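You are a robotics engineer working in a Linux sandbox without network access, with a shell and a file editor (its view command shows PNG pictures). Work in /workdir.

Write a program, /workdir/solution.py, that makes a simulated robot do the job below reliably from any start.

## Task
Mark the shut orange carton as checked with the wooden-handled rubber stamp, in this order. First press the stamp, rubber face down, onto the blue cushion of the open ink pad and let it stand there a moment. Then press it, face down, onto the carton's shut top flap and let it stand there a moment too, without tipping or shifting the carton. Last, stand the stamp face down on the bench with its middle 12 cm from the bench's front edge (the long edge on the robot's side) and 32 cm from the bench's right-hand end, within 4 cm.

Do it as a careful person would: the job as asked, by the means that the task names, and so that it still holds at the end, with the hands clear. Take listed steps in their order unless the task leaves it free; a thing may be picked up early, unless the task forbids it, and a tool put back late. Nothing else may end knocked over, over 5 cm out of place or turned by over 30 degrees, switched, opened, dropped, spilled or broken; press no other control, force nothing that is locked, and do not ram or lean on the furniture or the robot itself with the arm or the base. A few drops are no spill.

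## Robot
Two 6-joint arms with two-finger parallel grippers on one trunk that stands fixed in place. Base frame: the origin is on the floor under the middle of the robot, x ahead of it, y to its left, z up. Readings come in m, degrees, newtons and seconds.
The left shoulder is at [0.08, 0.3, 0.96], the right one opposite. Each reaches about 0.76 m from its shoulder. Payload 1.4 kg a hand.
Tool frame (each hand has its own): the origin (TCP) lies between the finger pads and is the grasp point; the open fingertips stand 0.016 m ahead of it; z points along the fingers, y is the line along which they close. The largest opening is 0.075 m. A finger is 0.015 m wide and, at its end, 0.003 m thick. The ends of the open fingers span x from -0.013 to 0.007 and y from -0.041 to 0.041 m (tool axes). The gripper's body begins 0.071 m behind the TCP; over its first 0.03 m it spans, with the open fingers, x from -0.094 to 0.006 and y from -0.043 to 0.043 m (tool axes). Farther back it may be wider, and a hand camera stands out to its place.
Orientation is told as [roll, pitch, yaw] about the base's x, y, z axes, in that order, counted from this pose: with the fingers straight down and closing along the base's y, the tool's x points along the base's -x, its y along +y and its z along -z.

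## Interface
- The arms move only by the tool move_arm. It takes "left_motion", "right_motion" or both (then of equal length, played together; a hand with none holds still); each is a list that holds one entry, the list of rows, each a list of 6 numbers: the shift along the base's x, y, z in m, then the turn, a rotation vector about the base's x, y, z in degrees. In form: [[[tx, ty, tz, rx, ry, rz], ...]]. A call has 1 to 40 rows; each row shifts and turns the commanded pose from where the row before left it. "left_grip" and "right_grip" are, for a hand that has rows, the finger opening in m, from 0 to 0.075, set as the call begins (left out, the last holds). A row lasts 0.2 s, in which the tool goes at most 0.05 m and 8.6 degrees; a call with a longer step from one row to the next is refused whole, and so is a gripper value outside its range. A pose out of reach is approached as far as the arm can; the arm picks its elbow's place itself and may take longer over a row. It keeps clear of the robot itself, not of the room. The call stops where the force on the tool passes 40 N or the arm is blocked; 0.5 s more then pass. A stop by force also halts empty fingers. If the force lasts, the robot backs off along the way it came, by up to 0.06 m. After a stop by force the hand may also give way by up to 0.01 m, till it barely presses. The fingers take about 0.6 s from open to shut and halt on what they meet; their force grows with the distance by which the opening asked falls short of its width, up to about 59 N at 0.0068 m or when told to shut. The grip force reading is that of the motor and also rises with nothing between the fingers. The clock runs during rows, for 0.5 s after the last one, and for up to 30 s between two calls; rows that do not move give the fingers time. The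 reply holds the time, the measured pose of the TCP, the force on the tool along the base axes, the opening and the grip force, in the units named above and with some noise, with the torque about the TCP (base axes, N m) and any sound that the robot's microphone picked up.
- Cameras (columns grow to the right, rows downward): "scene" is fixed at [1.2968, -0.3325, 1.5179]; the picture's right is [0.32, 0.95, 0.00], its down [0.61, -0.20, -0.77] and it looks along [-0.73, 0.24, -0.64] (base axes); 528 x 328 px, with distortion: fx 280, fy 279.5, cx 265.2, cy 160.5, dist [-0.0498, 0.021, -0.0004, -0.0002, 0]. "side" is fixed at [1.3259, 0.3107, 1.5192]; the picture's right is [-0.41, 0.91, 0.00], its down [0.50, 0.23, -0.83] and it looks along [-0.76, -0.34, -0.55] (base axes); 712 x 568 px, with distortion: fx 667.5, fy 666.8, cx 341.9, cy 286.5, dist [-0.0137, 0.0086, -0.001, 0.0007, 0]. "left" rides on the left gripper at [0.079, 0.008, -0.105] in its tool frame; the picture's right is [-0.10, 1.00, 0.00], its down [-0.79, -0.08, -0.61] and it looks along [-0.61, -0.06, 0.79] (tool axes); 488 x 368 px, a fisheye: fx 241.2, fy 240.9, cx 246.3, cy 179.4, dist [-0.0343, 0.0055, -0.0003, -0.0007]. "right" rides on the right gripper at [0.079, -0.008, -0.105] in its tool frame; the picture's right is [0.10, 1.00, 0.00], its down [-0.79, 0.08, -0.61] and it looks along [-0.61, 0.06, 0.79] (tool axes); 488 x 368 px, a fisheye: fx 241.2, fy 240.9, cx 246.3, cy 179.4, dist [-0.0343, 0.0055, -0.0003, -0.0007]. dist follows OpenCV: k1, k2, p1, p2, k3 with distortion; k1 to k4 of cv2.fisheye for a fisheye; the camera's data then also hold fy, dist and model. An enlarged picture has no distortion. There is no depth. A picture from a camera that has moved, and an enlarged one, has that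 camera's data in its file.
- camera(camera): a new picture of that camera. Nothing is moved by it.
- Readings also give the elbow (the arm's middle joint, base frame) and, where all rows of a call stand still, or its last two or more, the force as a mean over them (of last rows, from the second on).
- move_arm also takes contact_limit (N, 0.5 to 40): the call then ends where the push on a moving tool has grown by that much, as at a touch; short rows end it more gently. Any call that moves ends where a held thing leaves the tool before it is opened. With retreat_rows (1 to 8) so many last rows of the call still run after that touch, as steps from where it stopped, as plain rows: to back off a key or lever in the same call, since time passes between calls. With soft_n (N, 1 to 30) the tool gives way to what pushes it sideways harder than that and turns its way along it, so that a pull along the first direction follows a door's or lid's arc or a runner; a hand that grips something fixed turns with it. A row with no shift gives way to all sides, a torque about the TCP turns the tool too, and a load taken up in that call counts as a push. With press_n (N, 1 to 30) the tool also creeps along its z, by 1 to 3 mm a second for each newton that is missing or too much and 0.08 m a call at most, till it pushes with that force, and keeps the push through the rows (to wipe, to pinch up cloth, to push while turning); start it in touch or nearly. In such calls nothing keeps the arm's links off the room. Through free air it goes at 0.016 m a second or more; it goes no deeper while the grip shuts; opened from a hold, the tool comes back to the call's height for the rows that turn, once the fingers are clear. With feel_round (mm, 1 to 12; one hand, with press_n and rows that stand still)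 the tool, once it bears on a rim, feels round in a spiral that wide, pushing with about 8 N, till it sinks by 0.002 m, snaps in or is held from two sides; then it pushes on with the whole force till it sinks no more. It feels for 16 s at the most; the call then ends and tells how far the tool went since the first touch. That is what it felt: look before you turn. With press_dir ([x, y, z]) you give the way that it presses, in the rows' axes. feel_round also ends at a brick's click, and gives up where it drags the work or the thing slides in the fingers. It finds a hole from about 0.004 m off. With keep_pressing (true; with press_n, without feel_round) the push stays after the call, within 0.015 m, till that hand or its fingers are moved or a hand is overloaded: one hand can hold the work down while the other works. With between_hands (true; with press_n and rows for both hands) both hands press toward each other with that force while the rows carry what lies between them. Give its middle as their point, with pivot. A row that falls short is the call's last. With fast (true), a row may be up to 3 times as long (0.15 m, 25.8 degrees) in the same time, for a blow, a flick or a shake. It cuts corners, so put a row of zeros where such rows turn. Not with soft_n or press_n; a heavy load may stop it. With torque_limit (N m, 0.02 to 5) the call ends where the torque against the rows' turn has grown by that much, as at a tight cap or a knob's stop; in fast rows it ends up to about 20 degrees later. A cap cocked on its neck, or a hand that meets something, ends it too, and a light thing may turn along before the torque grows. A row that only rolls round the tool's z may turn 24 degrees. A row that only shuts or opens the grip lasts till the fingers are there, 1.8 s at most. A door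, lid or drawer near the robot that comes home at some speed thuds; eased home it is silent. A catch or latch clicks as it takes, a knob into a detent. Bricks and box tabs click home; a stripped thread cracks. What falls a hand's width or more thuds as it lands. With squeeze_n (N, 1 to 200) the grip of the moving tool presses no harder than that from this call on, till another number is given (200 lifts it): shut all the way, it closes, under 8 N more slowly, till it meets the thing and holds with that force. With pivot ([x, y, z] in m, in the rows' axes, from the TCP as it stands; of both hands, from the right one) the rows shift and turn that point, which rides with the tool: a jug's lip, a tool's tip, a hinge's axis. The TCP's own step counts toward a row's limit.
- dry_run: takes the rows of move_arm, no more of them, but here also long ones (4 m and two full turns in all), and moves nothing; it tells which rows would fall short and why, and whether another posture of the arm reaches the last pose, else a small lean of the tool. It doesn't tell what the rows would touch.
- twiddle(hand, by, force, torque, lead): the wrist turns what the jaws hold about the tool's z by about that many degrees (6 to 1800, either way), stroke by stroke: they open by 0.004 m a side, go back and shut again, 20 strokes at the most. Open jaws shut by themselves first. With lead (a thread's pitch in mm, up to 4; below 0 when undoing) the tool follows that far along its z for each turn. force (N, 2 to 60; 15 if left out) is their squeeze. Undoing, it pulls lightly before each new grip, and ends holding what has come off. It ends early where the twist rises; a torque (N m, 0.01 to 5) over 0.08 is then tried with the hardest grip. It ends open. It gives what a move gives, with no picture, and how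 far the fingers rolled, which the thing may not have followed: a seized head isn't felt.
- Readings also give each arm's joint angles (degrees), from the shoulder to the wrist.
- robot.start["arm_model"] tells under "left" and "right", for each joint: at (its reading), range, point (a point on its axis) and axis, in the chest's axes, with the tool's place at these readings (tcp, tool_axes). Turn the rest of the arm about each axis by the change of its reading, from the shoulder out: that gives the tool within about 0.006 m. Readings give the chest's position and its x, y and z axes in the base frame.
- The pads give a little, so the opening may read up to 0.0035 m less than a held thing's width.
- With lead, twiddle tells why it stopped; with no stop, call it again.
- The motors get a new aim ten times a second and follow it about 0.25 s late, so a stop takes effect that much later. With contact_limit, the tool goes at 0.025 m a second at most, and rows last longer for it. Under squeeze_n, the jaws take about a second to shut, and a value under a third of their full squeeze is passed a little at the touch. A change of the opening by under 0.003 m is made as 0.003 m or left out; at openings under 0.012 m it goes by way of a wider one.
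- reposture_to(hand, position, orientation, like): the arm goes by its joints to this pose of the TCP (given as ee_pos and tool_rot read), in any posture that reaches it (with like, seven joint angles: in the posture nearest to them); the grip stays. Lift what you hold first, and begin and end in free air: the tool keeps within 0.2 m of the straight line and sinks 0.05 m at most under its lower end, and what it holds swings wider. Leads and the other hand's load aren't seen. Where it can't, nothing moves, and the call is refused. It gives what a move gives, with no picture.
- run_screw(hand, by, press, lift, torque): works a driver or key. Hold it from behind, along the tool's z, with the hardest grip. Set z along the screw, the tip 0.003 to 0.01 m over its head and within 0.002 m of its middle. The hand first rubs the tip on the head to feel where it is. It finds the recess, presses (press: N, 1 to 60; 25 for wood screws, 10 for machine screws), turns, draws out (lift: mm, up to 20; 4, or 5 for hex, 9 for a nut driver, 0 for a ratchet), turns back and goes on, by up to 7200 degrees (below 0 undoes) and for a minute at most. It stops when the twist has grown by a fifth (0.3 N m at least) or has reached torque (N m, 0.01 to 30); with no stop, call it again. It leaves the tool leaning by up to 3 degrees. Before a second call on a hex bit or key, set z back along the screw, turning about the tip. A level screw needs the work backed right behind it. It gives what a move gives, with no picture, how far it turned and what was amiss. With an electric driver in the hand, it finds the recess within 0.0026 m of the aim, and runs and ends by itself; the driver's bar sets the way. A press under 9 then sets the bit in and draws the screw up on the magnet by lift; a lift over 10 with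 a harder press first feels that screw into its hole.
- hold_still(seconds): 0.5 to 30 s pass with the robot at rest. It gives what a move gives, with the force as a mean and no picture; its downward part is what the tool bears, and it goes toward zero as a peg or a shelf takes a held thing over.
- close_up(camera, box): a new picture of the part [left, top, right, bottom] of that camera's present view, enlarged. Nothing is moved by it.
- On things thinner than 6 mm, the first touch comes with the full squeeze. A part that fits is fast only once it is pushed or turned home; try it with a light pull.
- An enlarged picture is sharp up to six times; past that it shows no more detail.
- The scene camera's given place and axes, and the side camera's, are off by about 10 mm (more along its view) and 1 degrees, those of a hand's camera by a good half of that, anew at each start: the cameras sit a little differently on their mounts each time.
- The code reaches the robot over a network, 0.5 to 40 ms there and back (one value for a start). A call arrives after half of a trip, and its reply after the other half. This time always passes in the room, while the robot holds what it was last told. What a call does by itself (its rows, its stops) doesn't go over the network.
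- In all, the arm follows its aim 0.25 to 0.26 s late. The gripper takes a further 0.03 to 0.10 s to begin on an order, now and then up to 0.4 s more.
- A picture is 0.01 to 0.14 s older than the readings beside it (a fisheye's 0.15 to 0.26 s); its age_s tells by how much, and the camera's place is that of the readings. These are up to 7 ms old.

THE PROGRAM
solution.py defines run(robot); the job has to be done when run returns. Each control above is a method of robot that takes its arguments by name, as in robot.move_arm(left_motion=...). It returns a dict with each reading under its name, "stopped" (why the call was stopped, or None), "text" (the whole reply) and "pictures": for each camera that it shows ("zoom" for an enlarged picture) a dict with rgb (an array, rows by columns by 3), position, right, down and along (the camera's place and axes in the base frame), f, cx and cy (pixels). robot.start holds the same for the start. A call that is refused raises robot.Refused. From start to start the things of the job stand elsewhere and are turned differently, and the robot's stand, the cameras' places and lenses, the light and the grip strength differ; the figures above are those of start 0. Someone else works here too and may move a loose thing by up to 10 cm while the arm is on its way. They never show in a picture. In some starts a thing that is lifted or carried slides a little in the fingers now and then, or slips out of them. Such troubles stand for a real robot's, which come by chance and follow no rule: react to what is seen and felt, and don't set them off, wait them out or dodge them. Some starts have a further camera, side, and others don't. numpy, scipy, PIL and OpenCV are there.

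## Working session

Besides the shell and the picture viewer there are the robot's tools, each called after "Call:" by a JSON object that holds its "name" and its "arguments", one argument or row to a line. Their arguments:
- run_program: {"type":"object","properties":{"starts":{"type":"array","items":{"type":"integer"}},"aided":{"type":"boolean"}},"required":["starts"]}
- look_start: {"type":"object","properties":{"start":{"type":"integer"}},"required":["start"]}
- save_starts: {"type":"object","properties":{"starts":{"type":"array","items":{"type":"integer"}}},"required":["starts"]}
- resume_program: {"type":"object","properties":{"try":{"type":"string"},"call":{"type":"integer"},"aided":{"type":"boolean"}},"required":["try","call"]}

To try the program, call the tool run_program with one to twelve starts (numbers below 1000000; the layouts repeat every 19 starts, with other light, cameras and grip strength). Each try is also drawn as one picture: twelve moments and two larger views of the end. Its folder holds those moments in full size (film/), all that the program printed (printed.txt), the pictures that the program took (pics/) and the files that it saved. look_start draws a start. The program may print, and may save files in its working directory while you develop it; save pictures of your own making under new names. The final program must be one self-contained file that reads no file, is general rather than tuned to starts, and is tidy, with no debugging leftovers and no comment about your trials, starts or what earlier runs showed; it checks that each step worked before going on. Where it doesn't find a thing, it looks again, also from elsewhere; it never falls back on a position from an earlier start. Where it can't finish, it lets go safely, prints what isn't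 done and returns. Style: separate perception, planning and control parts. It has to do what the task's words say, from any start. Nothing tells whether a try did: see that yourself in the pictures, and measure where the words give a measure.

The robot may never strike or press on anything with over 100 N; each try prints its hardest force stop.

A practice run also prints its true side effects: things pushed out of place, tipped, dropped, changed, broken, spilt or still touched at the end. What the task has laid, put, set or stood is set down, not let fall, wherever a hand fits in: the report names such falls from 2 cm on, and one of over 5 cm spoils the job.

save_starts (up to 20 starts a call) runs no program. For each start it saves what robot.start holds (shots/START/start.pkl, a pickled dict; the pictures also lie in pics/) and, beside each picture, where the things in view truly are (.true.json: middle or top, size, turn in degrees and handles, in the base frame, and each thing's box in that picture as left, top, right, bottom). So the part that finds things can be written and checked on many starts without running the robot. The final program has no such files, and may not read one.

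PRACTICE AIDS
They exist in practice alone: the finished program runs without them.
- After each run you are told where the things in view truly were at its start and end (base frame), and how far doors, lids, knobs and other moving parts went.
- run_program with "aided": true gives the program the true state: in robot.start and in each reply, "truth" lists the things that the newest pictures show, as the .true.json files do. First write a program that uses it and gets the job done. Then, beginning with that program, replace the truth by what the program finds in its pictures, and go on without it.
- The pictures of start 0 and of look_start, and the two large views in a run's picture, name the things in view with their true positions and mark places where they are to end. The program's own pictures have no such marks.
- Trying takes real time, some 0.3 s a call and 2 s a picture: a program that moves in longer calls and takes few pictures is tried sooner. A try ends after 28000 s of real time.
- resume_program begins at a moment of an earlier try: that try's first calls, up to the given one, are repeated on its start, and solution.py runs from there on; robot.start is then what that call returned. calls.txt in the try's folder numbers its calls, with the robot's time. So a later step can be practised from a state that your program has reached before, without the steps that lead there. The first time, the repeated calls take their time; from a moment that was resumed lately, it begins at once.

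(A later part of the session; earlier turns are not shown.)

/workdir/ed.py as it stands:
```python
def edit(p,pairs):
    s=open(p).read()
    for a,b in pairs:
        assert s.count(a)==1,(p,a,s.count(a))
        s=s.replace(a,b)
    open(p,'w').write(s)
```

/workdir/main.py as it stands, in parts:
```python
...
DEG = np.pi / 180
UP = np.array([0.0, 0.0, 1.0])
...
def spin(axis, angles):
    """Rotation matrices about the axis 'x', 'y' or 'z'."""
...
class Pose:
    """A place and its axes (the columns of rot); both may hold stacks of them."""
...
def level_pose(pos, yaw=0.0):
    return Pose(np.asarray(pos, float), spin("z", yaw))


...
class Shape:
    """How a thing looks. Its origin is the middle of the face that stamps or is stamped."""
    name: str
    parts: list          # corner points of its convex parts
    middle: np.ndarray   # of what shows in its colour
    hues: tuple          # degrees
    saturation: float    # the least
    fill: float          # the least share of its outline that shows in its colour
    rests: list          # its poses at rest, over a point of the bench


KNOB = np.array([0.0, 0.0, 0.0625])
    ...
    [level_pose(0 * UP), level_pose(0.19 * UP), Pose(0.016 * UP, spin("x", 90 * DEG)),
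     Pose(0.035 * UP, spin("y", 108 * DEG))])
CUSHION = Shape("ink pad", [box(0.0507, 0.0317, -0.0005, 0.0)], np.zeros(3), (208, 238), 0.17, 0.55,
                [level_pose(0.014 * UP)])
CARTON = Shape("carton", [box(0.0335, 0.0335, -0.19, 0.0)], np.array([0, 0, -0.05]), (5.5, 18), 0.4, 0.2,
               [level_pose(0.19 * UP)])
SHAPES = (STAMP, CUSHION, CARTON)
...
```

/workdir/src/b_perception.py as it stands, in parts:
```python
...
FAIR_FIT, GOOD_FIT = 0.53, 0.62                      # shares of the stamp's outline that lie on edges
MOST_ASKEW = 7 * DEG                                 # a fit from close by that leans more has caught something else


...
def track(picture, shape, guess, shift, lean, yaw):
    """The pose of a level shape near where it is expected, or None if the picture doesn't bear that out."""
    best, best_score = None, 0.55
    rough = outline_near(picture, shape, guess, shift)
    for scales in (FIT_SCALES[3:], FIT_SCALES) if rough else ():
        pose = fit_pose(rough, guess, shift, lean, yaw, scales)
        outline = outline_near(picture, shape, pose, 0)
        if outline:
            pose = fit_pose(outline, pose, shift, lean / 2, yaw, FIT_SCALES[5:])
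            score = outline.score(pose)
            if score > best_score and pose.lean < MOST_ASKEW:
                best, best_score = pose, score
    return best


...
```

```bash
cd /workdir; cat src/d_control.py
```

```text
# ======================================================================================
# Control
# ======================================================================================

STIFFNESS = np.array([80.0, 80.0, 80.0, 10.0, 10.0, 10.0])            # of the joints, N m a radian
FRICTION = np.array([0.15, 0.45, 0.35, 0.35, 0.28, 0.28]) * DEG       # a joint trails its aim by this at least
ROW_SHIFT, ROW_TURN, MOST_ROWS = 0.045, 8 * DEG, 40
SQUEEZE, TOUCH = 40.0, 3.5                           # newtons
LET_GO = 0.052                                       # the opening that leaves the knob free
DEEPEST_AIM = 0.068                                  # below the tool; much more counts as a blocked arm
MOMENT = 2.0                                         # seconds
MOST_SETBACKS, MOST_ROUNDS = 10, 9

# Hand poses above all that stands on the bench: position, heading and tilt in degrees.
PARKED = {"left": ((0.27, 0.44, 1.07), 30, 20), "right": ((0.27, -0.44, 1.07), -30, 20)}
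FACING_WALL = {"left": [((0.45, 0.18, 1.1), -20, 65), ((0.42, 0.33, 1.14), 5, 80), ((0.4, 0.1, 1.14), -45, 75)],
               "right": [((0.42, -0.33, 1.12), -5, 65), ((0.45, -0.18, 1.14), 20, 80), ((0.38, -0.42, 1.14), -35, 75)]}
LOOKOUTS = {"left": [((0.34, 0.22, 1.07), -20, 14), ((0.4, 0.17, 1.11), -25, 27)],
            "right": [((0.3, -0.3, 1.07), 10, 14), ((0.35, -0.22, 1.11), 30, 25)]}
MORE_LOOKOUTS = {"left": [((0.38, 0.38, 1.1), 10, 22), ((0.46, 0.04, 1.12), -20, 35)],
                 "right": [((0.4, -0.36, 1.1), 15, 22), ((0.33, -0.04, 1.1), 35, 22)]}


class Setback(Exception):
    """A step went otherwise than meant. The job then looks round and goes on from what it finds."""


class Replan(Setback):
    """A step can't go on as planned, but where the things are is still known."""


class Arm:
    """Moves one arm by its joint angles, and keeps track of what it was last told."""

    def __init__(self, robot, hand):
        self.robot, self.hand = robot, hand
        self.linkage = Linkage(robot.start, hand)
        self.readings = robot.start
        self.aim, self.aim_is_exact = self.joints, False
        self.calibrated = False
        self.offset = np.zeros(3)                    # of its own reckoning, near the stamp's last place
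        self.stamp = None                            # a held stamp's pose in tool axes

    @property
    def tool(self):
        return self.linkage.read(self.readings)

    @property
    def joints(self):
        return self.linkage.solve(self.tool)

    @property
    def opening(self):
        return self.readings[f"{self.hand}_gripper_width"]

    @property
    def face_height(self):
        return (self.tool @ self.stamp).pos[2]

    def posed(self, position, heading, tilt):
        return self.linkage.nearest(Pose(np.array(position), hand_axes(heading * DEG, tilt * DEG) @ self.linkage.skew))

    def picture(self, data):
        picture = Picture(data, self.tool @ self.linkage.mount, self.hand, self.tool)
        picture.hide(gripper_parts(self.opening), self.tool)
        return picture

    def look(self):
        return self.picture(self.robot.camera(camera=self.hand)["pictures"][self.hand])

    def check(self):
        stopped = self.readings["stopped"]
        if stopped or "out of reach" in self.readings["text"]:
            self.aim, self.aim_is_exact = self.joints, False
        if self.stamp is not None and self.opening < 0.01:
            self.stamp = None
            raise Setback("the stamp has slipped out of the fingers")
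        if stopped:
            raise Setback(f"the {self.hand} arm was stopped: {stopped}")

    def play(self, rows, **options):
        for first in range(0, len(rows), MOST_ROWS):
            self.readings = self.robot.move_arm(
                **{f"{self.hand}_motion": [rows[first:first + MOST_ROWS].tolist()]}, **options)
            self.check()

    def move(self, *waypoints, pace=1.0):
        """Pass through these joint angles, easing in and out."""
        def steps(joints):
            tools = self.linkage.tool(joints)
            return np.diff(tools.pos, axis=0), turn_vector(tools.rot[1:] @ np.swapaxes(tools.rot[:-1], 1, 2))

        corners = np.vstack([self.aim, *waypoints])
        path = np.linspace(corners[:-1], corners[1:], 20, axis=1).reshape(-1, 6)
        shifts, turns = steps(path)
        effort = np.hypot(np.linalg.norm(shifts, axis=1) / ROW_SHIFT, np.linalg.norm(turns, axis=1) / ROW_TURN)
        effort = np.r_[0, np.cumsum(effort + 1e-9)]
        phase = np.linspace(0, 1, 2 + int(1.5 * effort[-1] / pace))
        eased = effort[-1] * phase ** 2 * (3 - 2 * phase)
        shifts, turns = steps(np.array([np.interp(eased, effort, angles) for angles in path.T]).T)
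        self.aim = corners[-1]
        self.play(np.vstack([np.c_[shifts, turns / DEG], np.zeros(6)]))

    def make_aim_exact(self):
        """Rows are steps from the robot's own aim, which only an absolute move makes known. For free air."""
        if not self.aim_is_exact:
            tool = self.linkage.tool(self.aim)
            turned = Rotation.from_matrix(tool.rot @ self.linkage.skew.T @ FINGERS_DOWN).as_euler("xyz", degrees=True)
            self.readings = self.robot.reposture_to(
                hand=self.hand, position=tool.pos.tolist(), orientation=turned.tolist(),
                like=np.insert(self.aim / DEG, 2, 0).tolist())
            self.aim_is_exact = True
            self.check()

    def lead(self, goal):
        """The aim that brings the joints to these angles against their friction."""
        way = np.sign(goal - self.joints)
        lag = np.clip(way * (self.aim - self.joints), FRICTION, 4 * FRICTION)
        return np.where(np.abs(goal - self.joints) > 0.07 * DEG, goal + way * lag, self.aim)

    def reach(self, tool, within=0.002, pace=0.3):
        """Bring the tool itself, not just its aim, to a pose close by."""
        goal = np.clip(self.linkage.solve(tool, 8 * DEG), self.linkage.low, self.linkage.high)
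        wanted, tool = tool, self.linkage.tool(goal)
        if not tool.near(wanted, 0.005, 2 * DEG):
            raise Replan(f"the {self.hand} arm can't reach far enough")
        for _ in range(3):
            miss = self.tool.inverse() @ tool
            if np.linalg.norm(miss.pos * [0.7, 1, 0.7]) < within and np.linalg.norm(turn_vector(miss.rot)) < DEG:
                break
            self.move(self.lead(goal), pace=pace)

    def rise(self, height, pace=0.4):
        """Go straight up, drawing in only where the arm's reach ends."""
        self.move(*self.linkage.nearest(self.tool.shifted(np.outer([0.25, 0.5, 0.75, 1], height * UP))), pace=pace)

    def open(self, opening):
        self.stamp = None
        self.play(np.zeros((3, 6)), **{f"{self.hand}_grip": opening})

    def shut(self):
        """Close the fingers. Their jolt frees the joints, so the aim is first set to where they are."""
        self.move(self.joints)
        self.play(np.zeros((8, 6)), **{f"{self.hand}_grip": 0.0}, squeeze_n=SQUEEZE)

    def lift(self):
        start = self.tool.pos[2]
        self.rise(0.06)
        if self.tool.pos[2] < start + 0.025:
            raise Setback("the stamp doesn't come up")

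    def wait(self, seconds):
        self.readings = self.robot.hold_still(seconds=seconds)
        self.check()

    def yielding(self):
        """The change of aim with which the stamp presses one newton harder straight down, and how far
        that would lower it in free air. Merely aiming lower would also shove it sideways."""
        rates = self.linkage.rise_rates(self.joints, self.stamp.pos)
        return -rates / STIFFNESS, (rates ** 2 / STIFFNESS).sum()

    def bears(self):
        """Whether the held stamp stands on something: it takes a light push without sinking."""
        per_newton, give = self.yielding()
        start, force, step = self.face_height, 0.0, 0.004
        primed = self.lead(self.joints + 0.3 * per_newton) - 0.3 * per_newton
        while force < TOUCH:
            force = min(TOUCH, force + step / give)
            self.move(primed + force * per_newton, pace=0.2)
            if start - self.face_height > 0.0055:
                return False
            step *= 1.4
        return True

    def touch_down(self, tool, gap, deepest):
        """Lower the stamp from a gap above where this tool pose would set it, till it bears."""
        face = (tool @ self.stamp).pos[2]
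        while gap > -deepest:
            self.reach(tool.shifted(gap * UP), pace=0.2)
            if self.bears():
                return
            gap = min(self.face_height - face + 0.001, gap - 0.003)
        raise Setback("there is nothing under the stamp")

    def press(self, force):
        """Press the standing stamp down for a moment, then ease off."""
        per_newton, give = self.yielding()
        depth = self.tool.pos[2] - self.linkage.tool(self.aim).pos[2]
        more = min(force - TOUCH, (DEEPEST_AIM - depth) / give)
        if force:
            self.move(self.aim + max(more, 0) * per_newton, pace=0.3)
            self.wait(MOMENT)
        self.move(self.joints + 0.4 * per_newton, pace=0.4)


class Job:
    def __init__(self, robot):
        self.robot = robot
        self.arms = {hand: Arm(robot, hand) for hand in HANDS}
        self.linkages = [arm.linkage for arm in self.arms.values()]
        self.scene = Scene({}, USUAL_BENCH_HEIGHT)
        self.todo = [INK, MARK, PUT_AWAY]
        self.busy = None                             # the arm that holds the stamp or has its fingers round it
        self.carton_stands = True
        self.troubles = (Setback, robot.Refused, ValueError, cv2.error)      # the last two: a fit that broke down

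    @property
    def holding(self):
        return self.busy is not None and self.busy.stamp is not None

    # ---- getting about

    def travel(self, arm, goal):
        route = choose_route(self.scene, arm.linkage, arm.aim, goal, arm.opening, arm.stamp)
        arm.move(*route, pace=1.0 if arm.stamp is None else 0.7)

    def park(self, arm):
        goal = arm.posed(*(PARKED[arm.hand] if arm.stamp is None else LOOKOUTS[arm.hand][-1]))
        if np.abs(goal - arm.aim).max() > DEG:
            self.travel(arm, goal)
        arm.make_aim_exact()

    def withdraw(self):
        """Take the open hand away from the standing stamp."""
        arm, self.busy = self.busy, None
        arm.open(WIDE_OPEN)
        arm.move(*(arm.linkage.nearest(stand_off(arm.tool, share)) for share in (0.3, 0.7, 1.3)), pace=0.4)

    # ---- looking

    def calibrate(self, arm):
        """Find from the fingertips where the hand's camera truly sits."""
        arm.calibrated = True
        for pose in FACING_WALL[arm.hand]:
            self.travel(arm, arm.posed(*pose))
            uv, _ = arm.picture(self.robot.start["pictures"][arm.hand]).project(arm.tool.place(FINGERTIPS))
            data = self.zoom(arm.hand, uv.min(0) - [35, 45], uv.max(0) + [35, 50])
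            mount = find_mount(Picture(data), arm.linkage.mount)
            if mount:
                arm.linkage.mount = mount
                return
        print(f"The {arm.hand} camera's place could not be checked.")

    def zoom(self, camera, top_left, bottom_right):
        box = [int(edge) for edge in (*top_left, *bottom_right)]
        return self.robot.close_up(camera=camera, box=box)["pictures"]["zoom"]

    def overview(self, camera):
        """A fixed camera's picture of the bench, with the arms masked out."""
        whole = Picture(self.robot.start["pictures"][camera])
        uv = np.clip(whole.project(box(0.34, 0.4, 0.0, 0.2) + [0.54, 0.04, USUAL_BENCH_HEIGHT])[0], 0, whole.size - 1)
        picture = Picture(self.zoom(camera, uv.min(0), uv.max(0)))
        for arm in self.arms.values():
            picture.hide_spheres(*arm.linkage.spheres(arm.joints, arm.opening, arm.stamp))
        return picture

    def look_round(self, thorough):
        """Pictures of the whole bench from both hands and, with the arms parked, from the fixed cameras."""
        pictures = []
        for arm in self.arms.values():
            self.park(arm)
        for hand, arm in self.arms.items():
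            for pose in LOOKOUTS[hand] + MORE_LOOKOUTS[hand] * thorough:
                self.travel(arm, arm.posed(*pose))
                pictures.append(arm.look())
                if arm.stamp is not None:
                    pictures[-1].hide(STAMP_SOLID, arm.tool @ arm.stamp)
            self.park(arm)
        fixed = [camera for camera in ("side", "scene") if camera in self.robot.start["pictures"]]
        return pictures + [self.overview(camera) for camera in fixed]

    def survey(self):
        """Find the things and the bench's corner anew; if one is missing, look from more places.

        Returns those that have served their turn and are no longer to be seen.
        """
        needed = [STAMP] + [station.thing for station in self.todo]
        shapes = [shape for shape in SHAPES if shape is not STAMP or not self.holding]
        for thorough in (False, True):
            pictures = self.look_round(thorough)
            groups = {shape: agreeing([sighting for picture in pictures
                                       for sighting in detect(picture, shape, self.scene.height)]) for shape in shapes}
            unseen = [shape for shape in shapes if len(groups[shape]) < (1 if thorough else 2)]
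            missing = [shape.name for shape in unseen if shape in needed or not thorough]
            if missing:
                continue
            things, height, skews = adjust(pictures, {shape: group for shape, group in groups.items() if group},
                                           self.scene.height, (1 if self.scene.corner else 3) * DEG)
            corner = self.scene.corner or find_corner(pictures, height, things[CARTON].pos)
            if corner:
                things = {**self.scene.things, **things}
                self.scene = Scene(things, height, corner, Clutter(pictures, height), pictures[-1])
                for linkage in self.linkages:
                    linkage.skew = linkage.skew @ turn(skews[linkage.hand])
                return unseen
            missing = ["bench's corner"]
        raise Setback(f"can't see the {' or the '.join(missing)}")

    def relocate(self, picture, shape, doubt):
        """Put a thing where a close picture shows it, which has to be about where it was."""
        was = self.scene.things[shape]
        if shape is STAMP:
            seen, anchor = find_resting_stamp(picture, was, doubt), KNOB
        else:
            seen, anchor = track(picture, shape, was, doubt, 1.5 * DEG, 6 * DEG), np.zeros(3)
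        if seen is None or np.linalg.norm(seen.place(anchor) - was.place(anchor)) > 0.035:
            self.look_nearby(picture, shape)
        tipped = turn_vector(seen.rot @ was.rot.T)
        if np.linalg.norm(tipped[:2]) > 12 * DEG:
            raise Setback(f"the {shape.name} is askew")
        rot = spin("z", tipped[2]) @ was.rot
        self.scene.things[shape] = Pose(seen.place(anchor) - rot @ anchor, rot)

    def look_nearby(self, picture, shape):
        """Search all of a picture for a thing that isn't where it was. The step ends either way."""
        was = self.scene.things[shape].place(shape.middle)
        found = [sighting for sighting in detect(picture, shape, self.scene.height) if sighting.score > 0.7
                 and sighting.askew < MOST_ASKEW and 0.015 < np.linalg.norm(sighting.middle - was) < 0.16]
        if not found:
            raise Setback(f"the {shape.name} isn't where it was")
        self.scene.things[shape] = at_rest([max(found, key=lambda sighting: sighting.score)], self.scene.height)
        raise Replan(f"the {shape.name} has been moved")

    def look_with_stamp(self, arm):
        """A picture with the held stamp masked out, and whether it has shown how the stamp sits in the fingers."""
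        picture = arm.look()
        seen = find_held_stamp(picture, arm.tool @ arm.stamp)
        if seen:
            arm.stamp = arm.tool.inverse() @ seen
        picture.hide(STAMP_SOLID, arm.tool @ arm.stamp)
        return picture, seen is not None

    def go_and_see(self, arm, near, shape):
        """Go near a tool pose to where the hand's camera has a good view of a thing."""
        if has_moved(self.scene.overview, self.overview("scene"), CARTON, self.scene.things[CARTON]):
            raise Setback("the carton has been moved")
        corners = np.maximum(np.vstack(shape.parts), -0.05)
        points = self.scene.things[shape].place(corners[::1 + len(corners) // 30])
        picture = arm.picture(self.robot.start["pictures"][arm.hand])
        if arm.stamp is not None:
            picture.hide(STAMP_SOLID, arm.tool @ arm.stamp)
        steep = 0.6 if self.scene.things[shape].lean < 45 * DEG else 0.85
        viewpoint = choose_viewpoint(self.scene, arm.linkage, near, points, steep, picture, arm.opening, arm.stamp)
        self.travel(arm, viewpoint)
        self.relocate(arm.look() if arm.stamp is None else self.look_with_stamp(arm)[0], shape, 0.012)

    # ---- handling the stamp

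    def approach(self, arm, tool):
        """Bring the open fingers round the knob, by sight."""
        from_knob = tool.shifted(-self.scene.things[STAMP].place(KNOB))

        def goal():
            return from_knob.shifted(self.scene.things[STAMP].place(KNOB))

        self.go_and_see(arm, tool, STAMP)
        arm.reach(stand_off(goal()), within=0.006, pace=0.5)
        self.relocate(arm.look(), STAMP, 0.006)
        self.busy = arm
        arm.reach(goal())
        self.relocate(arm.look(), STAMP, 0.004)
        return goal()

    def take(self):
        """Grasp the stamp's knob in the way that suits the stations ahead, and lift it."""
        stamp, arm = self.scene.things[STAMP], self.busy
        present = arm and (arm.linkage, tools_at(stamp.place(KNOB), arm.tool.rot))
        choice = choose_grasp(self.scene, self.todo, self.linkages, present)
        if choice is None:
            raise Setback("no grasp leads on from where the stamp is")
        linkage, tool, _ = choice
        if not (arm and linkage is arm.linkage and np.allclose(tool.rot, arm.tool.rot)):
            if arm:
                self.withdraw()
            arm = self.arms[linkage.hand]
            self.park(next(other for other in self.arms.values() if other is not arm))
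            close_to_goal = PUT_AWAY.miss(self.scene) < 0.07
            tool = self.approach(arm, tool)
            arm.offset = (self.scene.things[STAMP].pos - stamp.pos) * [1, 1, 0] * close_to_goal
        arm.reach(tool, within=0.0015)
        before = arm.tool.inverse() @ self.scene.things[STAMP]
        arm.shut()
        if abs(arm.opening - KNOB_WIDTH) > 0.007:
            raise Setback("the fingers have missed the knob")
        arm.stamp = before.shifted([0, -before.place(KNOB)[1], 0])
        del self.scene.things[STAMP]
        arm.lift()
        self.look_with_stamp(arm)

    def line_up(self, arm, station, stamp):
        """Hold the stamp level a little above its place, by sight. Returns the tool pose that would set it down."""
        planned = station.place(self.scene)

        def goal():
            place = station.place(self.scene)
            turned = place.yaw - planned.yaw if station is INK else 0.0
            return level_pose(stamp.pos + place.pos - planned.pos, stamp.yaw + turned) @ arm.stamp.inverse()

        if station.thing:
            self.go_and_see(arm, goal(), station.thing)
        else:
            self.travel(arm, arm.linkage.nearest(goal().shifted(0.05 * UP)))
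        gap = 0.025
        for _ in range(5):
            before = goal()
            arm.reach(before.shifted(gap * UP), within=0.004, pace=0.4)
            picture, in_sight = self.look_with_stamp(arm)
            if not in_sight:
                gap = 0.04 - gap
                continue
            if station.thing:
                self.relocate(picture, station.thing, 0.005)
            if before.near(goal(), 0.008, 6 * DEG):
                return goal()
        raise Setback("the stamp won't come to rest over its place")

    def put(self):
        """Stand the held stamp at the next station, or on a free spot for another grasp, and let go of it."""
        arm = self.busy
        choice = choose_placing(self.scene, self.todo, self.linkages, arm.linkage, arm.stamp)
        if choice is None:
            self.lay_down()
            raise Setback("the stamp couldn't be stood anywhere with that grasp")
        station, stamp, _ = choice
        offset = arm.offset * (station is PUT_AWAY)
        tool = self.line_up(arm, station, stamp.shifted(offset))
        arm.touch_down(tool, *((0.004, 0.012) if station.thing else (0.012, 0.03)))
        arm.press(station.force)
        self.scene.things[STAMP] = level_pose((arm.tool @ arm.stamp).pos, (arm.tool @ arm.stamp).yaw)
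        arm.open(LET_GO)
        arm.wait(MOMENT)
        self.relocate(arm.look(), STAMP, 0.004)
        if station is not RELAY:
            if station.miss(self.scene, offset) > station.leeway:
                print(f"Once more, as the stamp stands off the middle: {station.task}.")
            else:
                self.todo.remove(station)

    def lay_down(self):
        """Lower a stamp that can't be stood up with this grasp onto the bench, and let go."""
        arm = self.busy
        spots = self.scene.free_spots() if len(self.todo) > 1 else []
        tool = choose_laying(self.scene, arm.linkage, arm.stamp, spots or [PUT_AWAY.place(self.scene)])
        self.travel(arm, arm.linkage.nearest(tool.shifted(0.05 * UP)))
        arm.touch_down(tool, 0.015, 0.04)
        arm.open(LET_GO)

    # ---- the whole

    def get_clear(self):
        """Out of whatever a setback has left the hand in."""
        if self.holding:
            self.busy.rise(0.05)
        elif self.busy:
            self.withdraw()

    def check_result(self):
        self.get_clear()
        self.carton_stands = CARTON not in self.survey()
        if self.scene.things[STAMP].lean > 10 * DEG or PUT_AWAY.miss(self.scene) > PUT_AWAY.leeway:
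            self.todo.append(PUT_AWAY)

    def prepare(self):
        for arm in self.arms.values():
            if not arm.calibrated:
                arm.rise(0.14, pace=0.8)
                self.calibrate(arm)
                self.park(arm)

    def work(self):
        for _ in range(MOST_ROUNDS):
            if not self.todo:
                self.check_result()
            if not self.todo:
                return
            if not self.holding:
                self.take()
            self.put()
        raise Setback("the stamp keeps missing its place")

    def give_up(self):
        """Leave the stamp on the bench, standing if that can be done, and take the hands away."""
        not_done, self.todo = self.todo, [PUT_AWAY]
        for step in (self.put, self.lay_down, self.lay_down):
            with contextlib.suppress(*self.troubles):
                if self.holding:
                    self.get_clear()
                    step()
        for arm in self.arms.values():
            with contextlib.suppress(*self.troubles):
                self.get_clear()
                self.park(arm)
        print("Not done: " + "; ".join(station.task for station in not_done or [PUT_AWAY]) + ".")

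    def run(self):
        trouble = None
        for _ in range(MOST_SETBACKS):
            try:
                self.get_clear()
                if not isinstance(trouble, Replan):
                    self.prepare()
                    self.survey()
                self.work()
                print("The carton is stamped, and the stamp stands at its place." if self.carton_stands else
                      "Not done: the stamp stands at its place, but the carton is no longer seen standing.")
                return
            except self.troubles as setback:
                trouble = setback
                print(f"Setback: {setback}.")
        self.give_up()


def run(robot):
    Job(robot).run()
```

```bash
cd /workdir; python3 - <<'EOF'
from ed import edit
edit('src/a_geometry.py',[
("""    rests: list          # its poses at rest, over a point of the bench
""","""    rests: list          # its poses at rest, over a point of the bench
    most_askew: float    # a fit from close by that leans more has caught something else
"""),
("""     Pose(0.035 * UP, spin("y", 108 * DEG))])""","""     Pose(0.035 * UP, spin("y", 108 * DEG))], 10 * DEG)"""),
("""                [level_pose(0.014 * UP)])""","""                [level_pose(0.014 * UP)], 7 * DEG)"""),
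("""               [level_pose(0.19 * UP)])""","""               [level_pose(0.19 * UP)], 12 * DEG)"""),
])
edit('src/b_perception.py',[
("""MOST_ASKEW = 7 * DEG                                 # a fit from close by that leans more has caught something else
""",""),
("pose.lean < MOST_ASKEW","pose.lean < shape.most_askew"),
])
edit('src/d_control.py',[
("sighting.askew < MOST_ASKEW","sighting.askew < shape.most_askew"),
])
EOF
sh build.sh; awk 'length>120' main.py; python3 -c "import main"; cp main.py solution.py; cat src/c_planning.py
```

```text
# ======================================================================================
# Planning
# ======================================================================================

JOINTS = [0, 1, 3, 4, 5, 6]                          # of the seven readings; the third never moves
GRIP_POINT = np.array([-0.0065, 0.0, 0.001])         # where the knob's middle is held, in tool axes
WIDE_OPEN, KNOB_WIDTH = 0.075, 0.031
BASE, TRUNK = level_pose(np.zeros(3)), box(0.14, 0.42, 0.0, 0.92)
CARTON_BERTH = 0.015                                 # no part of an arm comes closer: they sag and are read amiss
CAMERA_BERTH = 0.055                                 # the robot keeps a hand's camera about so far from its trunk
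BESIDE_CARTON = box(0.1, 0.1, -0.19, 0.0)            # the carton tips easily, so it is better passed above
YAWS = np.arange(0, 360, 5) * DEG
HALF = len(YAWS) // 2                                # the stamp is the same after half a turn
RELAY_COST, LAYING_COST = 8.0, 40.0                  # of standing or of laying the stamp down for a new grasp
SHORT, SHORT_COST = 0.009, 1.5                       # at the end of its reach, an arm may stop so far short of a middle


class Linkage:
    """One arm's kinematics. Its tool poses are the true ones: as read, turned by the hand's skew."""
    WRIST = 0.074
    TCP = np.array([0.044, 0.0, 0.166])              # from the wrist's centre

    def __init__(self, start, hand):
        model = start["arm_model"][hand]
        points = np.array(model["point"])[JOINTS] + start["chest position"]
        upper, fore = np.diff(points[1:4], axis=0)
        self.hand = hand
        self.base = np.r_[points[0, :2], points[1, 2]]
        self.shoulder = np.linalg.norm(points[1] - self.base)
        self.upper, self.fore = np.linalg.norm(upper), np.linalg.norm(fore)
        self.straight = model["at"][JOINTS[2]] * DEG - np.arccos(unit(upper) @ unit(fore))
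        self.low, self.high = np.array(model["range"])[JOINTS].T * DEG
        self.low[2] = self.straight + 5 * DEG
        self.skew = np.eye(3)
        self.mount = self.read(start).inverse() @ camera_pose(start["pictures"][hand])

    def read(self, readings):
        rot = Rotation.from_euler("xyz", readings[f"{self.hand}_tool_rot"], degrees=True).as_matrix()
        return Pose(np.array(readings[f"{self.hand}_ee_pos"], float), rot @ FINGERS_DOWN @ self.skew)

    def chain(self, joints):
        """The elbow, the forearm's end, the wrist's centre with its axes, and the tool."""
        q = np.moveaxis(np.asarray(joints), -1, 0)
        swing = spin("z", -q[0])
        upper, fore, wrist = (swing @ spin("y", pitch)
                              for pitch in (q[1], q[1] + q[2] - self.straight, q[1] + q[2] + q[3] - np.pi))
        elbow = self.base + self.shoulder * swing[..., 0] + self.upper * upper[..., 2]
        end = elbow + self.fore * fore[..., 2]
        centre = end - self.WRIST * wrist[..., 2]
        rot = wrist @ spin("x", q[4] - np.pi / 2) @ FINGERS_DOWN @ spin("z", -q[5])
        return elbow, end, Pose(centre, wrist), Pose(centre + rot @ self.TCP, rot @ self.skew)

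    def tool(self, joints):
        return self.chain(joints)[-1]

    def solve(self, tool, least_bend=0.0):
        """The joint angles for tool poses; out of reach, they lie beyond the joints' ranges.

        A pose that needs a straighter elbow than least_bend is drawn in on the level.
        """
        rot = tool.rot @ self.skew.T
        centre = tool.pos - rot @ self.TCP - self.base
        swing = np.arctan2(centre[..., 1], centre[..., 0])
        rot = spin("z", -swing) @ rot
        side = np.arcsin(np.clip(rot[..., 1, 2], -1, 1))
        tilt = np.arctan2(rot[..., 0, 2], -rot[..., 2, 2])
        rest = np.swapaxes(spin("y", -tilt) @ spin("x", side) @ FINGERS_DOWN, -1, -2) @ rot
        out = np.hypot(centre[..., 0], centre[..., 1]) - self.shoulder - self.WRIST * np.sin(tilt)
        up = centre[..., 2] + self.WRIST * np.cos(tilt)
        squares, product = self.upper ** 2 + self.fore ** 2, 2 * self.upper * self.fore
        out = np.minimum(out, np.sqrt(np.maximum(squares + product * np.cos(least_bend) - up ** 2, 0)))
        bend = np.arccos(np.clip((out ** 2 + up ** 2 - squares) / product, -1, 1))
        lift = np.arctan2(out, up) - np.arctan2(self.fore * np.sin(bend), self.upper + self.fore * np.cos(bend))
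        elbow = bend + self.straight
        return np.stack([-swing, lift, elbow, np.pi - tilt - lift - elbow, side + np.pi / 2,
                         -np.arctan2(rest[..., 1, 0], rest[..., 1, 1])], -1)

    def nearest(self, tool):
        """Joint angles well within range that keep the tool poses' height, and their place and turn if they can."""
        for _ in range(5):
            joints = np.clip(self.solve(tool, 18 * DEG), self.low + 6 * DEG, self.high - 6 * DEG)
            tool = Pose(tool.pos, self.tool(joints).rot)
        return joints

    def inward(self, pose):
        """The level direction from a pose to the shoulder."""
        return unit((self.base - pose.pos) * [1, 1, 0])

    def margins(self, joints):
        """How far each joint is from its limits; for the elbow, each centimetre of reach left counts as 7.5 degrees."""
        margins = np.minimum(joints - self.low, self.high - joints)
        reach_left = (self.upper + self.fore) * (1 - np.cos((joints[..., 2] - self.straight) / 2))
        margins[..., 2] = np.minimum(margins[..., 2], 750 * DEG * (reach_left - 0.004))
        return margins

    def rise_rates(self, joints, point):
        """How fast a point of the tool rises as each joint turns."""
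        return (self.tool(joints + 1e-4 * np.eye(6)).place(point)[:, 2] - self.tool(joints).place(point)[2]) / 1e-4

    def spheres(self, joints, opening, stamp=None):
        """Centres and radii of balls that cover the hand, the forearm and a held stamp (in tool axes)."""
        camera = np.array([0.083, 0.008 if self.hand == "left" else -0.008, -0.111])
        balls = [(*camera, 0.02), (0.03, 0, -0.135, 0.02), (-0.044, 0, -0.125, 0.035)]
        for side in (-1, 1):
            y = side * opening / 2
            balls += [(-0.003, y + side * 0.002, 0.007, 0.01), (-0.01, y + side * 0.008, -0.02, 0.017),
                      (-0.03, y + side * 0.008, -0.052, 0.033), (-0.044, side * 0.025, -0.085, 0.045)]
        if stamp is not None:
            balls += [(*stamp.place([x, 0, 0.018]), 0.018) for x in (-0.018, 0.018)]
        balls = np.array(balls)
        elbow, end, wrist, tool = self.chain(joints)
        links = np.stack([wrist.pos, wrist.place([0.05, 0, 0]), end, 0.7 * end + 0.3 * elbow,
                          0.4 * end + 0.6 * elbow, elbow], -2)
        return np.concatenate([tool.place(balls[:, :3]), links], -2), np.r_[balls[:, 3], 0.04, 0.04, [0.05] * 4]


def box_distance(corners, pose, points):
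    low, high = corners.min(0), corners.max(0)
    beyond = np.abs(pose.local(points) - (low + high) / 2) - (high - low) / 2
    return np.linalg.norm(np.maximum(beyond, 0), axis=-1) + np.minimum(beyond.max(-1), 0)


@dataclass
class Scene:
    """What is known of the bench. A stamp that is in a hand is not among the things."""
    things: dict
    height: float
    corner: Pose = None
    clutter: Clutter = None
    overview: Picture = None     # the scene camera's picture of all this

    def on_bench(self, from_front, from_end):
        return np.r_[self.corner.place([from_front, from_end, 0])[:2], self.height]

    def crowding(self, centres, radii, berth, mind_stamp=True):
        """0 where the balls keep a berth all round, 1 for each thing they touch, and more if they cut in."""
        gaps = [(centres[..., 2] - self.height, 1), (box_distance(TRUNK, BASE, centres), 1)]
        for shape, corners, care in ((CARTON, CARTON.parts[0], 1.5), (CUSHION, PAD_CASE, 0.7),
                                     (STAMP, np.vstack(STAMP.parts), 1)):
            if shape in self.things and (mind_stamp or shape is not STAMP):
                gaps.append((box_distance(corners, self.things[shape], centres), care))
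        total = sum(np.maximum(0, 1 - (gap - radii).min(-1) / (care * berth)) ** 2 for gap, care in gaps)
        if self.clutter:
            total = total + 0.3 * np.clip(1 - (self.clutter.distance(centres) - radii).min(-1) / berth, 0, 1.6) ** 2
        return total

    def free_spots(self):
        """Bare places near the robot where the stamp can wait for another grasp."""
        spots = np.array([self.on_bench(x, y) for x in (0.07, 0.14, 0.21) for y in np.arange(0.08, 0.6, 0.08)])
        free = np.linalg.norm(spots - self.on_bench(FROM_FRONT, FROM_END), axis=1) > 0.075
        free &= self.clutter.distance(spots + 0.01 * UP) > 0.055
        free &= box_distance(PAD_CASE, self.things[CUSHION], spots) > 0.045
        free &= box_distance(CARTON.parts[0], self.things[CARTON], spots) > 0.07
        return [level_pose(spot) for spot in spots[free]]


@dataclass(eq=False)
class Station:
    """Somewhere the stamp is stood: on a thing, or on the bench."""
    task: str
    thing: Shape
    force: float         # newtons with which it is pressed down
    leeway: float        # how far off the middle it may stand
    regrasp_cost: float

    def place(self, scene):
        return scene.things[self.thing] if self.thing else level_pose(scene.on_bench(FROM_FRONT, FROM_END))

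    def choices(self, scene, linkages):
        """Its middle, and a place a little nearer to each arm, with their costs."""
        place = self.place(scene)
        return [(place, 0.0)] + [(place.shifted(SHORT * linkage.inward(place)), SHORT_COST) for linkage in linkages]

    def miss(self, scene, offset=0.0):
        return np.linalg.norm((scene.things[STAMP].pos - offset - self.place(scene).pos)[:2])

    def yaw_costs(self, scene):
        off = np.abs((YAWS[:HALF] - self.place(scene).yaw + np.pi / 2) % np.pi - np.pi / 2)
        if self.thing is CUSHION:
            return np.where(off < 16 * DEG, (off / (10 * DEG)) ** 2, np.inf)
        return 0.3 * np.sin(2 * off) ** 2 * (self.thing is CARTON)


INK = Station("ink the stamp on the pad", CUSHION, 8.0, 0.015, 3.0)
MARK = Station("stamp the carton", CARTON, 8.0, 0.015, 12.0)
PUT_AWAY = Station("stand the stamp at its place on the bench", None, 0.0, 0.025, 0.0)
RELAY = Station("set the stamp down to take it anew", None, 0.0, 0.03, 0.0)


def stand_off(tool, share=1.0):
    """Where the open hand is clear of the knob, before and after a grasp."""
    return tool.shifted(share * (0.025 * UP - 0.045 * tool.rot[..., 2]))


def strain(scene, linkage, tools, opening, stamp=None, mind_stamp=False):
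    """The cost of holding the tool at these poses: infinite out of reach or against something."""
    joints = linkage.solve(tools)
    margins = linkage.margins(joints)
    cost = np.full(joints.shape[:-1], np.inf)
    within = (margins.min(-1) > 0) & (box_distance(TRUNK, BASE, (tools @ linkage.mount).pos) > CAMERA_BERTH)
    if within.any():
        joints, margins = joints[within], margins[within]
        centres, radii = linkage.spheres(joints, opening, stamp)
        crowding = scene.crowding(centres, radii, 0.025, mind_stamp)
        carton_gap = (box_distance(CARTON.parts[0], scene.things[CARTON], centres) - radii).min(-1)
        wary = 2.5 * np.maximum(0, 1 - carton_gap / 0.15) ** 2
        awkward = 0.25 * ((joints[:, 4] - np.pi / 2) ** 2 + joints[:, 5] ** 2)
        near_limit = sum(weight * (np.maximum(0, 1 - margins / (width * DEG)) ** 2).sum(-1)
                         for weight, width in ((4, 25), (10, 9)))
        clear = (crowding < 1.5) & (carton_gap > CARTON_BERTH)
        cost[within] = np.where(clear, 8 * crowding + wary + awkward + near_limit, np.inf)
    return cost


def grasp_costs(scene, linkage, tools):
    """The cost of having the knob between the fingers at these poses, with the ways in and out."""
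    slant = 0.6 * (1 + tools.rot[..., 2, 2]) + 3 * tools.rot[..., 2, 1] ** 2
    return (slant + 0.6 * strain(scene, linkage, tools, WIDE_OPEN)
            + 0.2 * strain(scene, linkage, tools.shifted(0.025 * UP), KNOB_WIDTH)
            + 0.2 * strain(scene, linkage, stand_off(tools), WIDE_OPEN))


def tools_at(knob, axes):
    return Pose(knob - axes @ GRIP_POINT, axes)


GRASPS = tools_at(KNOB, np.array([hand_axes(0, tilt * DEG, roll * DEG)
                                  for tilt in (*range(-60, 50, 10), *range(50, 76, 5))
                                  for roll in ((0, -25, 25) if tilt > 40 else (0,))]))


@dataclass
class Option:
    """One place to stand the stamp next, with its costs."""
    station: Station
    place: Pose
    reach: np.ndarray    # by grasp and hand's heading
    rest: np.ndarray     # of all that follows, by grasp, stamp's turn in the hand, and stamp's yaw


class Itinerary:
    """The cheapest ways through the stations that are left, for each grasp and each turn of the stamp in it.

    The grasps are those of GRASPS for either hand, and then the special ones: (linkage, tool poses in the
    stamp's axes). A grasp can be changed where the stamp stands on the pad or on a free spot of the bench.
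    """

    def __init__(self, scene, stations, linkages, special=()):
        self.scene = scene
        self.groups = [(linkage, GRASPS) for linkage in linkages] + list(special)
        self.grasps = [(linkage, tools[i]) for linkage, tools in self.groups for i in range(len(tools.pos))]
        self.usual = len(linkages) * len(GRASPS.pos)
        spots = [(spot, self.reach(spot)) for spot in scene.free_spots()]
        self.holding = np.zeros((len(self.grasps), HALF))
        for station in reversed(stations):
            self.options = []
            for place, cost in station.choices(scene, linkages):
                reach = self.reach(place)
                rest = np.minimum(self.holding[:, :, None], station.regrasp_cost + self.afresh(reach))
                self.options.append(Option(station, place, reach, cost + rest + station.yaw_costs(scene)))
            self.holding = self.cheapest(self.options)
            self.options += [Option(RELAY, spot, reach, np.broadcast_to(RELAY_COST + self.afresh(reach), rest.shape))
                             for spot, reach in spots]
            self.holding = self.cheapest(self.options)

    def reach(self, place):
        stamps = level_pose(place.pos, YAWS)
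        return np.vstack([grasp_costs(self.scene, linkage, stamps @ tools[:, None]) for linkage, tools in self.groups])

    @staticmethod
    def by_turn_and_yaw(reach):
        folded = np.minimum(reach[:, :HALF], reach[:, HALF:])
        return folded[:, np.add.outer(np.arange(HALF), np.arange(HALF)) % HALF]

    def afresh(self, reach):
        """The cost to finish with a new grasp of the stamp standing there, by its yaw."""
        return (self.by_turn_and_yaw(reach) + self.holding[:, :, None])[:self.usual].min((0, 1))

    def cheapest(self, options):
        return np.min([(self.by_turn_and_yaw(option.reach) + option.rest).min(2) for option in options], 0)


def lying_grasps(scene, linkage, stamp):
    """Tool poses that pinch the knob of a lying stamp, and their costs.

    The hand and its camera's view keep clear of the stamp's block. If need be, the fingers may brush the pad.
    """
    along = np.arctan2(stamp.rot[1, 2], stamp.rot[0, 2])
    axes = np.array([hand_axes(along + turned * DEG, tilt * DEG)
                     for turned in (-20, -10, 0, 10, 20, 160, 170, 180, 190, 200) for tilt in range(-60, 61, 10)])
    tools = tools_at(stamp.place(KNOB) - 0.002 * axes[..., 2], axes)
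    centres, radii = linkage.spheres(linkage.solve(tools), WIDE_OPEN)
    view = np.linspace(stamp.place(KNOB), (tools @ linkage.mount).pos, 20, axis=1)
    without_pad = replace(scene, things={CARTON: scene.things[CARTON]})
    costs = np.minimum(grasp_costs(scene, linkage, tools), 10 + grasp_costs(without_pad, linkage, tools))
    usable = (np.isfinite(costs) & ((box_distance(STAMP.parts[0], stamp, centres) - radii).min(-1) > 0)
              & (box_distance(STAMP.parts[0], stamp, view).min(-1) > 0.003))
    return tools[usable], costs[usable]


def choose_grasp(scene, stations, linkages, present=None):
    """The arm and tool pose with which to take the stamp, or None; present is a pair that is already there."""
    stamp = scene.things[STAMP]
    standing = stamp.lean < 45 * DEG
    if standing:
        special = [(present[0], present[1][None], [0.0])] if present else []
    else:
        special = [(linkage, *lying_grasps(scene, linkage, stamp)) for linkage in linkages]
    plan = Itinerary(scene, stations, linkages, [(linkage, stamp.inverse() @ tools) for linkage, tools, _ in special])
    rests = iter(np.minimum(plan.holding[plan.usual:, 0], np.inf if standing else LAYING_COST))
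    choices = [(linkage, tools[i], cost + next(rests))
               for linkage, tools, costs in special for i, cost in enumerate(costs)]
    if standing:
        turns = (np.arange(len(YAWS)) - round(stamp.yaw / YAWS[1])) % HALF
        costs = (plan.reach(stamp) + plan.holding[:, turns])[:plan.usual] + INK.regrasp_cost * bool(present)
        grasp, heading = np.unravel_index(costs.argmin(), costs.shape)
        linkage, tool = plan.grasps[grasp]
        choices.append((linkage, level_pose(stamp.pos, YAWS[heading]) @ tool, costs.min()))
    return min((choice for choice in choices if np.isfinite(choice[2])), key=lambda choice: choice[2], default=None)


def choose_placing(scene, stations, linkages, holder, in_hand):
    """The station at which to stand the held stamp next and the stamp's pose there, or None."""
    plan = Itinerary(scene, stations, linkages, [(holder, in_hand.inverse()[None])])
    choices = []
    for option in plan.options:
        costs = option.reach[-1] + np.tile(option.rest[-1, 0], 2)
        if np.isfinite(costs.min()):
            choices.append((option.station, level_pose(option.place.pos, YAWS[costs.argmin()]), costs.min()))
    return min(choices, key=lambda choice: choice[2], default=None)


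def choose_laying(scene, linkage, in_hand, spots):
    """The tool pose that sets the held stamp on one of the spots as nearly upright as the grasp allows."""
    tools = tools_at(np.zeros(3), (spin("z", YAWS) @ GRASPS.rot[:, None]).reshape(-1, 3, 3))
    stamps = tools @ in_hand
    lowest = stamps.place(np.vstack(STAMP_SOLID))[..., 2].min(-1)
    tools = tools.shifted(np.array([spot.pos for spot in spots])[:, None] - np.outer(lowest, UP))
    costs = grasp_costs(scene, linkage, tools) + 20 * np.arccos(np.clip(stamps.rot[:, 2, 2], -1, 1))
    return tools[np.unravel_index(costs.argmin(), costs.shape)]


def choose_viewpoint(scene, linkage, near, points, steep, picture, opening, stamp):
    """Joint angles, a little above and behind a tool pose, from which the hand's camera sees the points well.

    A steeper view counts as better up to a sine of steep. The picture, any one of that camera, tells which
    pixels the hand and its load hide.
    """
    ahead = unit(near.rot @ [-0.61, 0, 0.79] * [1, 1, 0] + 1e-6)
    left = np.cross(UP, ahead)
    poses = [near.turned(dip * DEG * left, near.pos).shifted(up * UP - back * ahead + aside * left)
             for dip in (-10, 0, 10, 20, 30) for up in (0.05, 0.08, 0.11) for back in (0, 0.04, 0.08, 0.12)
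             for aside in (-0.06, -0.03, 0, 0.03, 0.06)]
    tools = Pose(np.array([pose.pos for pose in poses]), np.array([pose.rot for pose in poses]))
    cameras = tools @ linkage.mount
    local = (points - cameras.pos[:, None]) @ cameras.rot
    seen = np.mean([picture.sample(picture.hidden, local + [0, slack, 0])[1].mean(1) for slack in (-0.008, 0.008)], 0)
    steepness = np.minimum(unit(cameras.pos - points.mean(0))[:, 2], steep)
    turned = np.linalg.norm(turn_vector(tools.rot @ near.rot.T), axis=1)
    away = np.linalg.norm(tools.pos - near.pos, axis=1) + 0.2 * turned
    costs = 0.3 * strain(scene, linkage, tools, opening, stamp, True) - 6 * seen - 3 * steepness + 10 * away
    return linkage.solve(tools[costs.argmin()]) if np.isfinite(costs.min()) else linkage.nearest(stand_off(near))


def choose_route(scene, linkage, start, goal, opening, stamp=None):
    """Joint angles to pass through, raised and drawn back as far as it takes to keep clear of things."""
    def detours(joints):
        tool = linkage.tool(joints)
        inward = linkage.inward(tool)
        shifts = [up * UP + back * inward for up in (0.02, 0.06, 0.12, 0.19, 0.26) for back in (0, 0.07, 0.14)]
        return np.vstack([joints, linkage.nearest(tool.shifted(np.array(shifts)))])

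    def cost(one, other):
        centres, radii = linkage.spheres(np.linspace(one, other, 16, axis=-2), opening, stamp)
        steps = np.linalg.norm(np.diff(centres, axis=-3), axis=-1).max(-1)
        crowding = scene.crowding(centres, radii, 0.035) ** 2
        toll = 100 * crowding
        if CARTON in scene.things:
            gap = (box_distance(BESIDE_CARTON, scene.things[CARTON], centres) - radii).min(-1)
            toll = toll + 2 * np.clip(1 - gap / 0.035, 0, 1)
        return (steps * (1 + toll[..., 1:] + toll[..., :-1])).sum(-1)

    first, last = detours(start), detours(goal)
    costs = cost(start, first)[:, None] + cost(*np.broadcast_arrays(first[:, None], last[None])) + cost(last, goal)
    i, j = np.unravel_index(costs.argmin(), costs.shape)
    return [first[i], last[j], goal]
```

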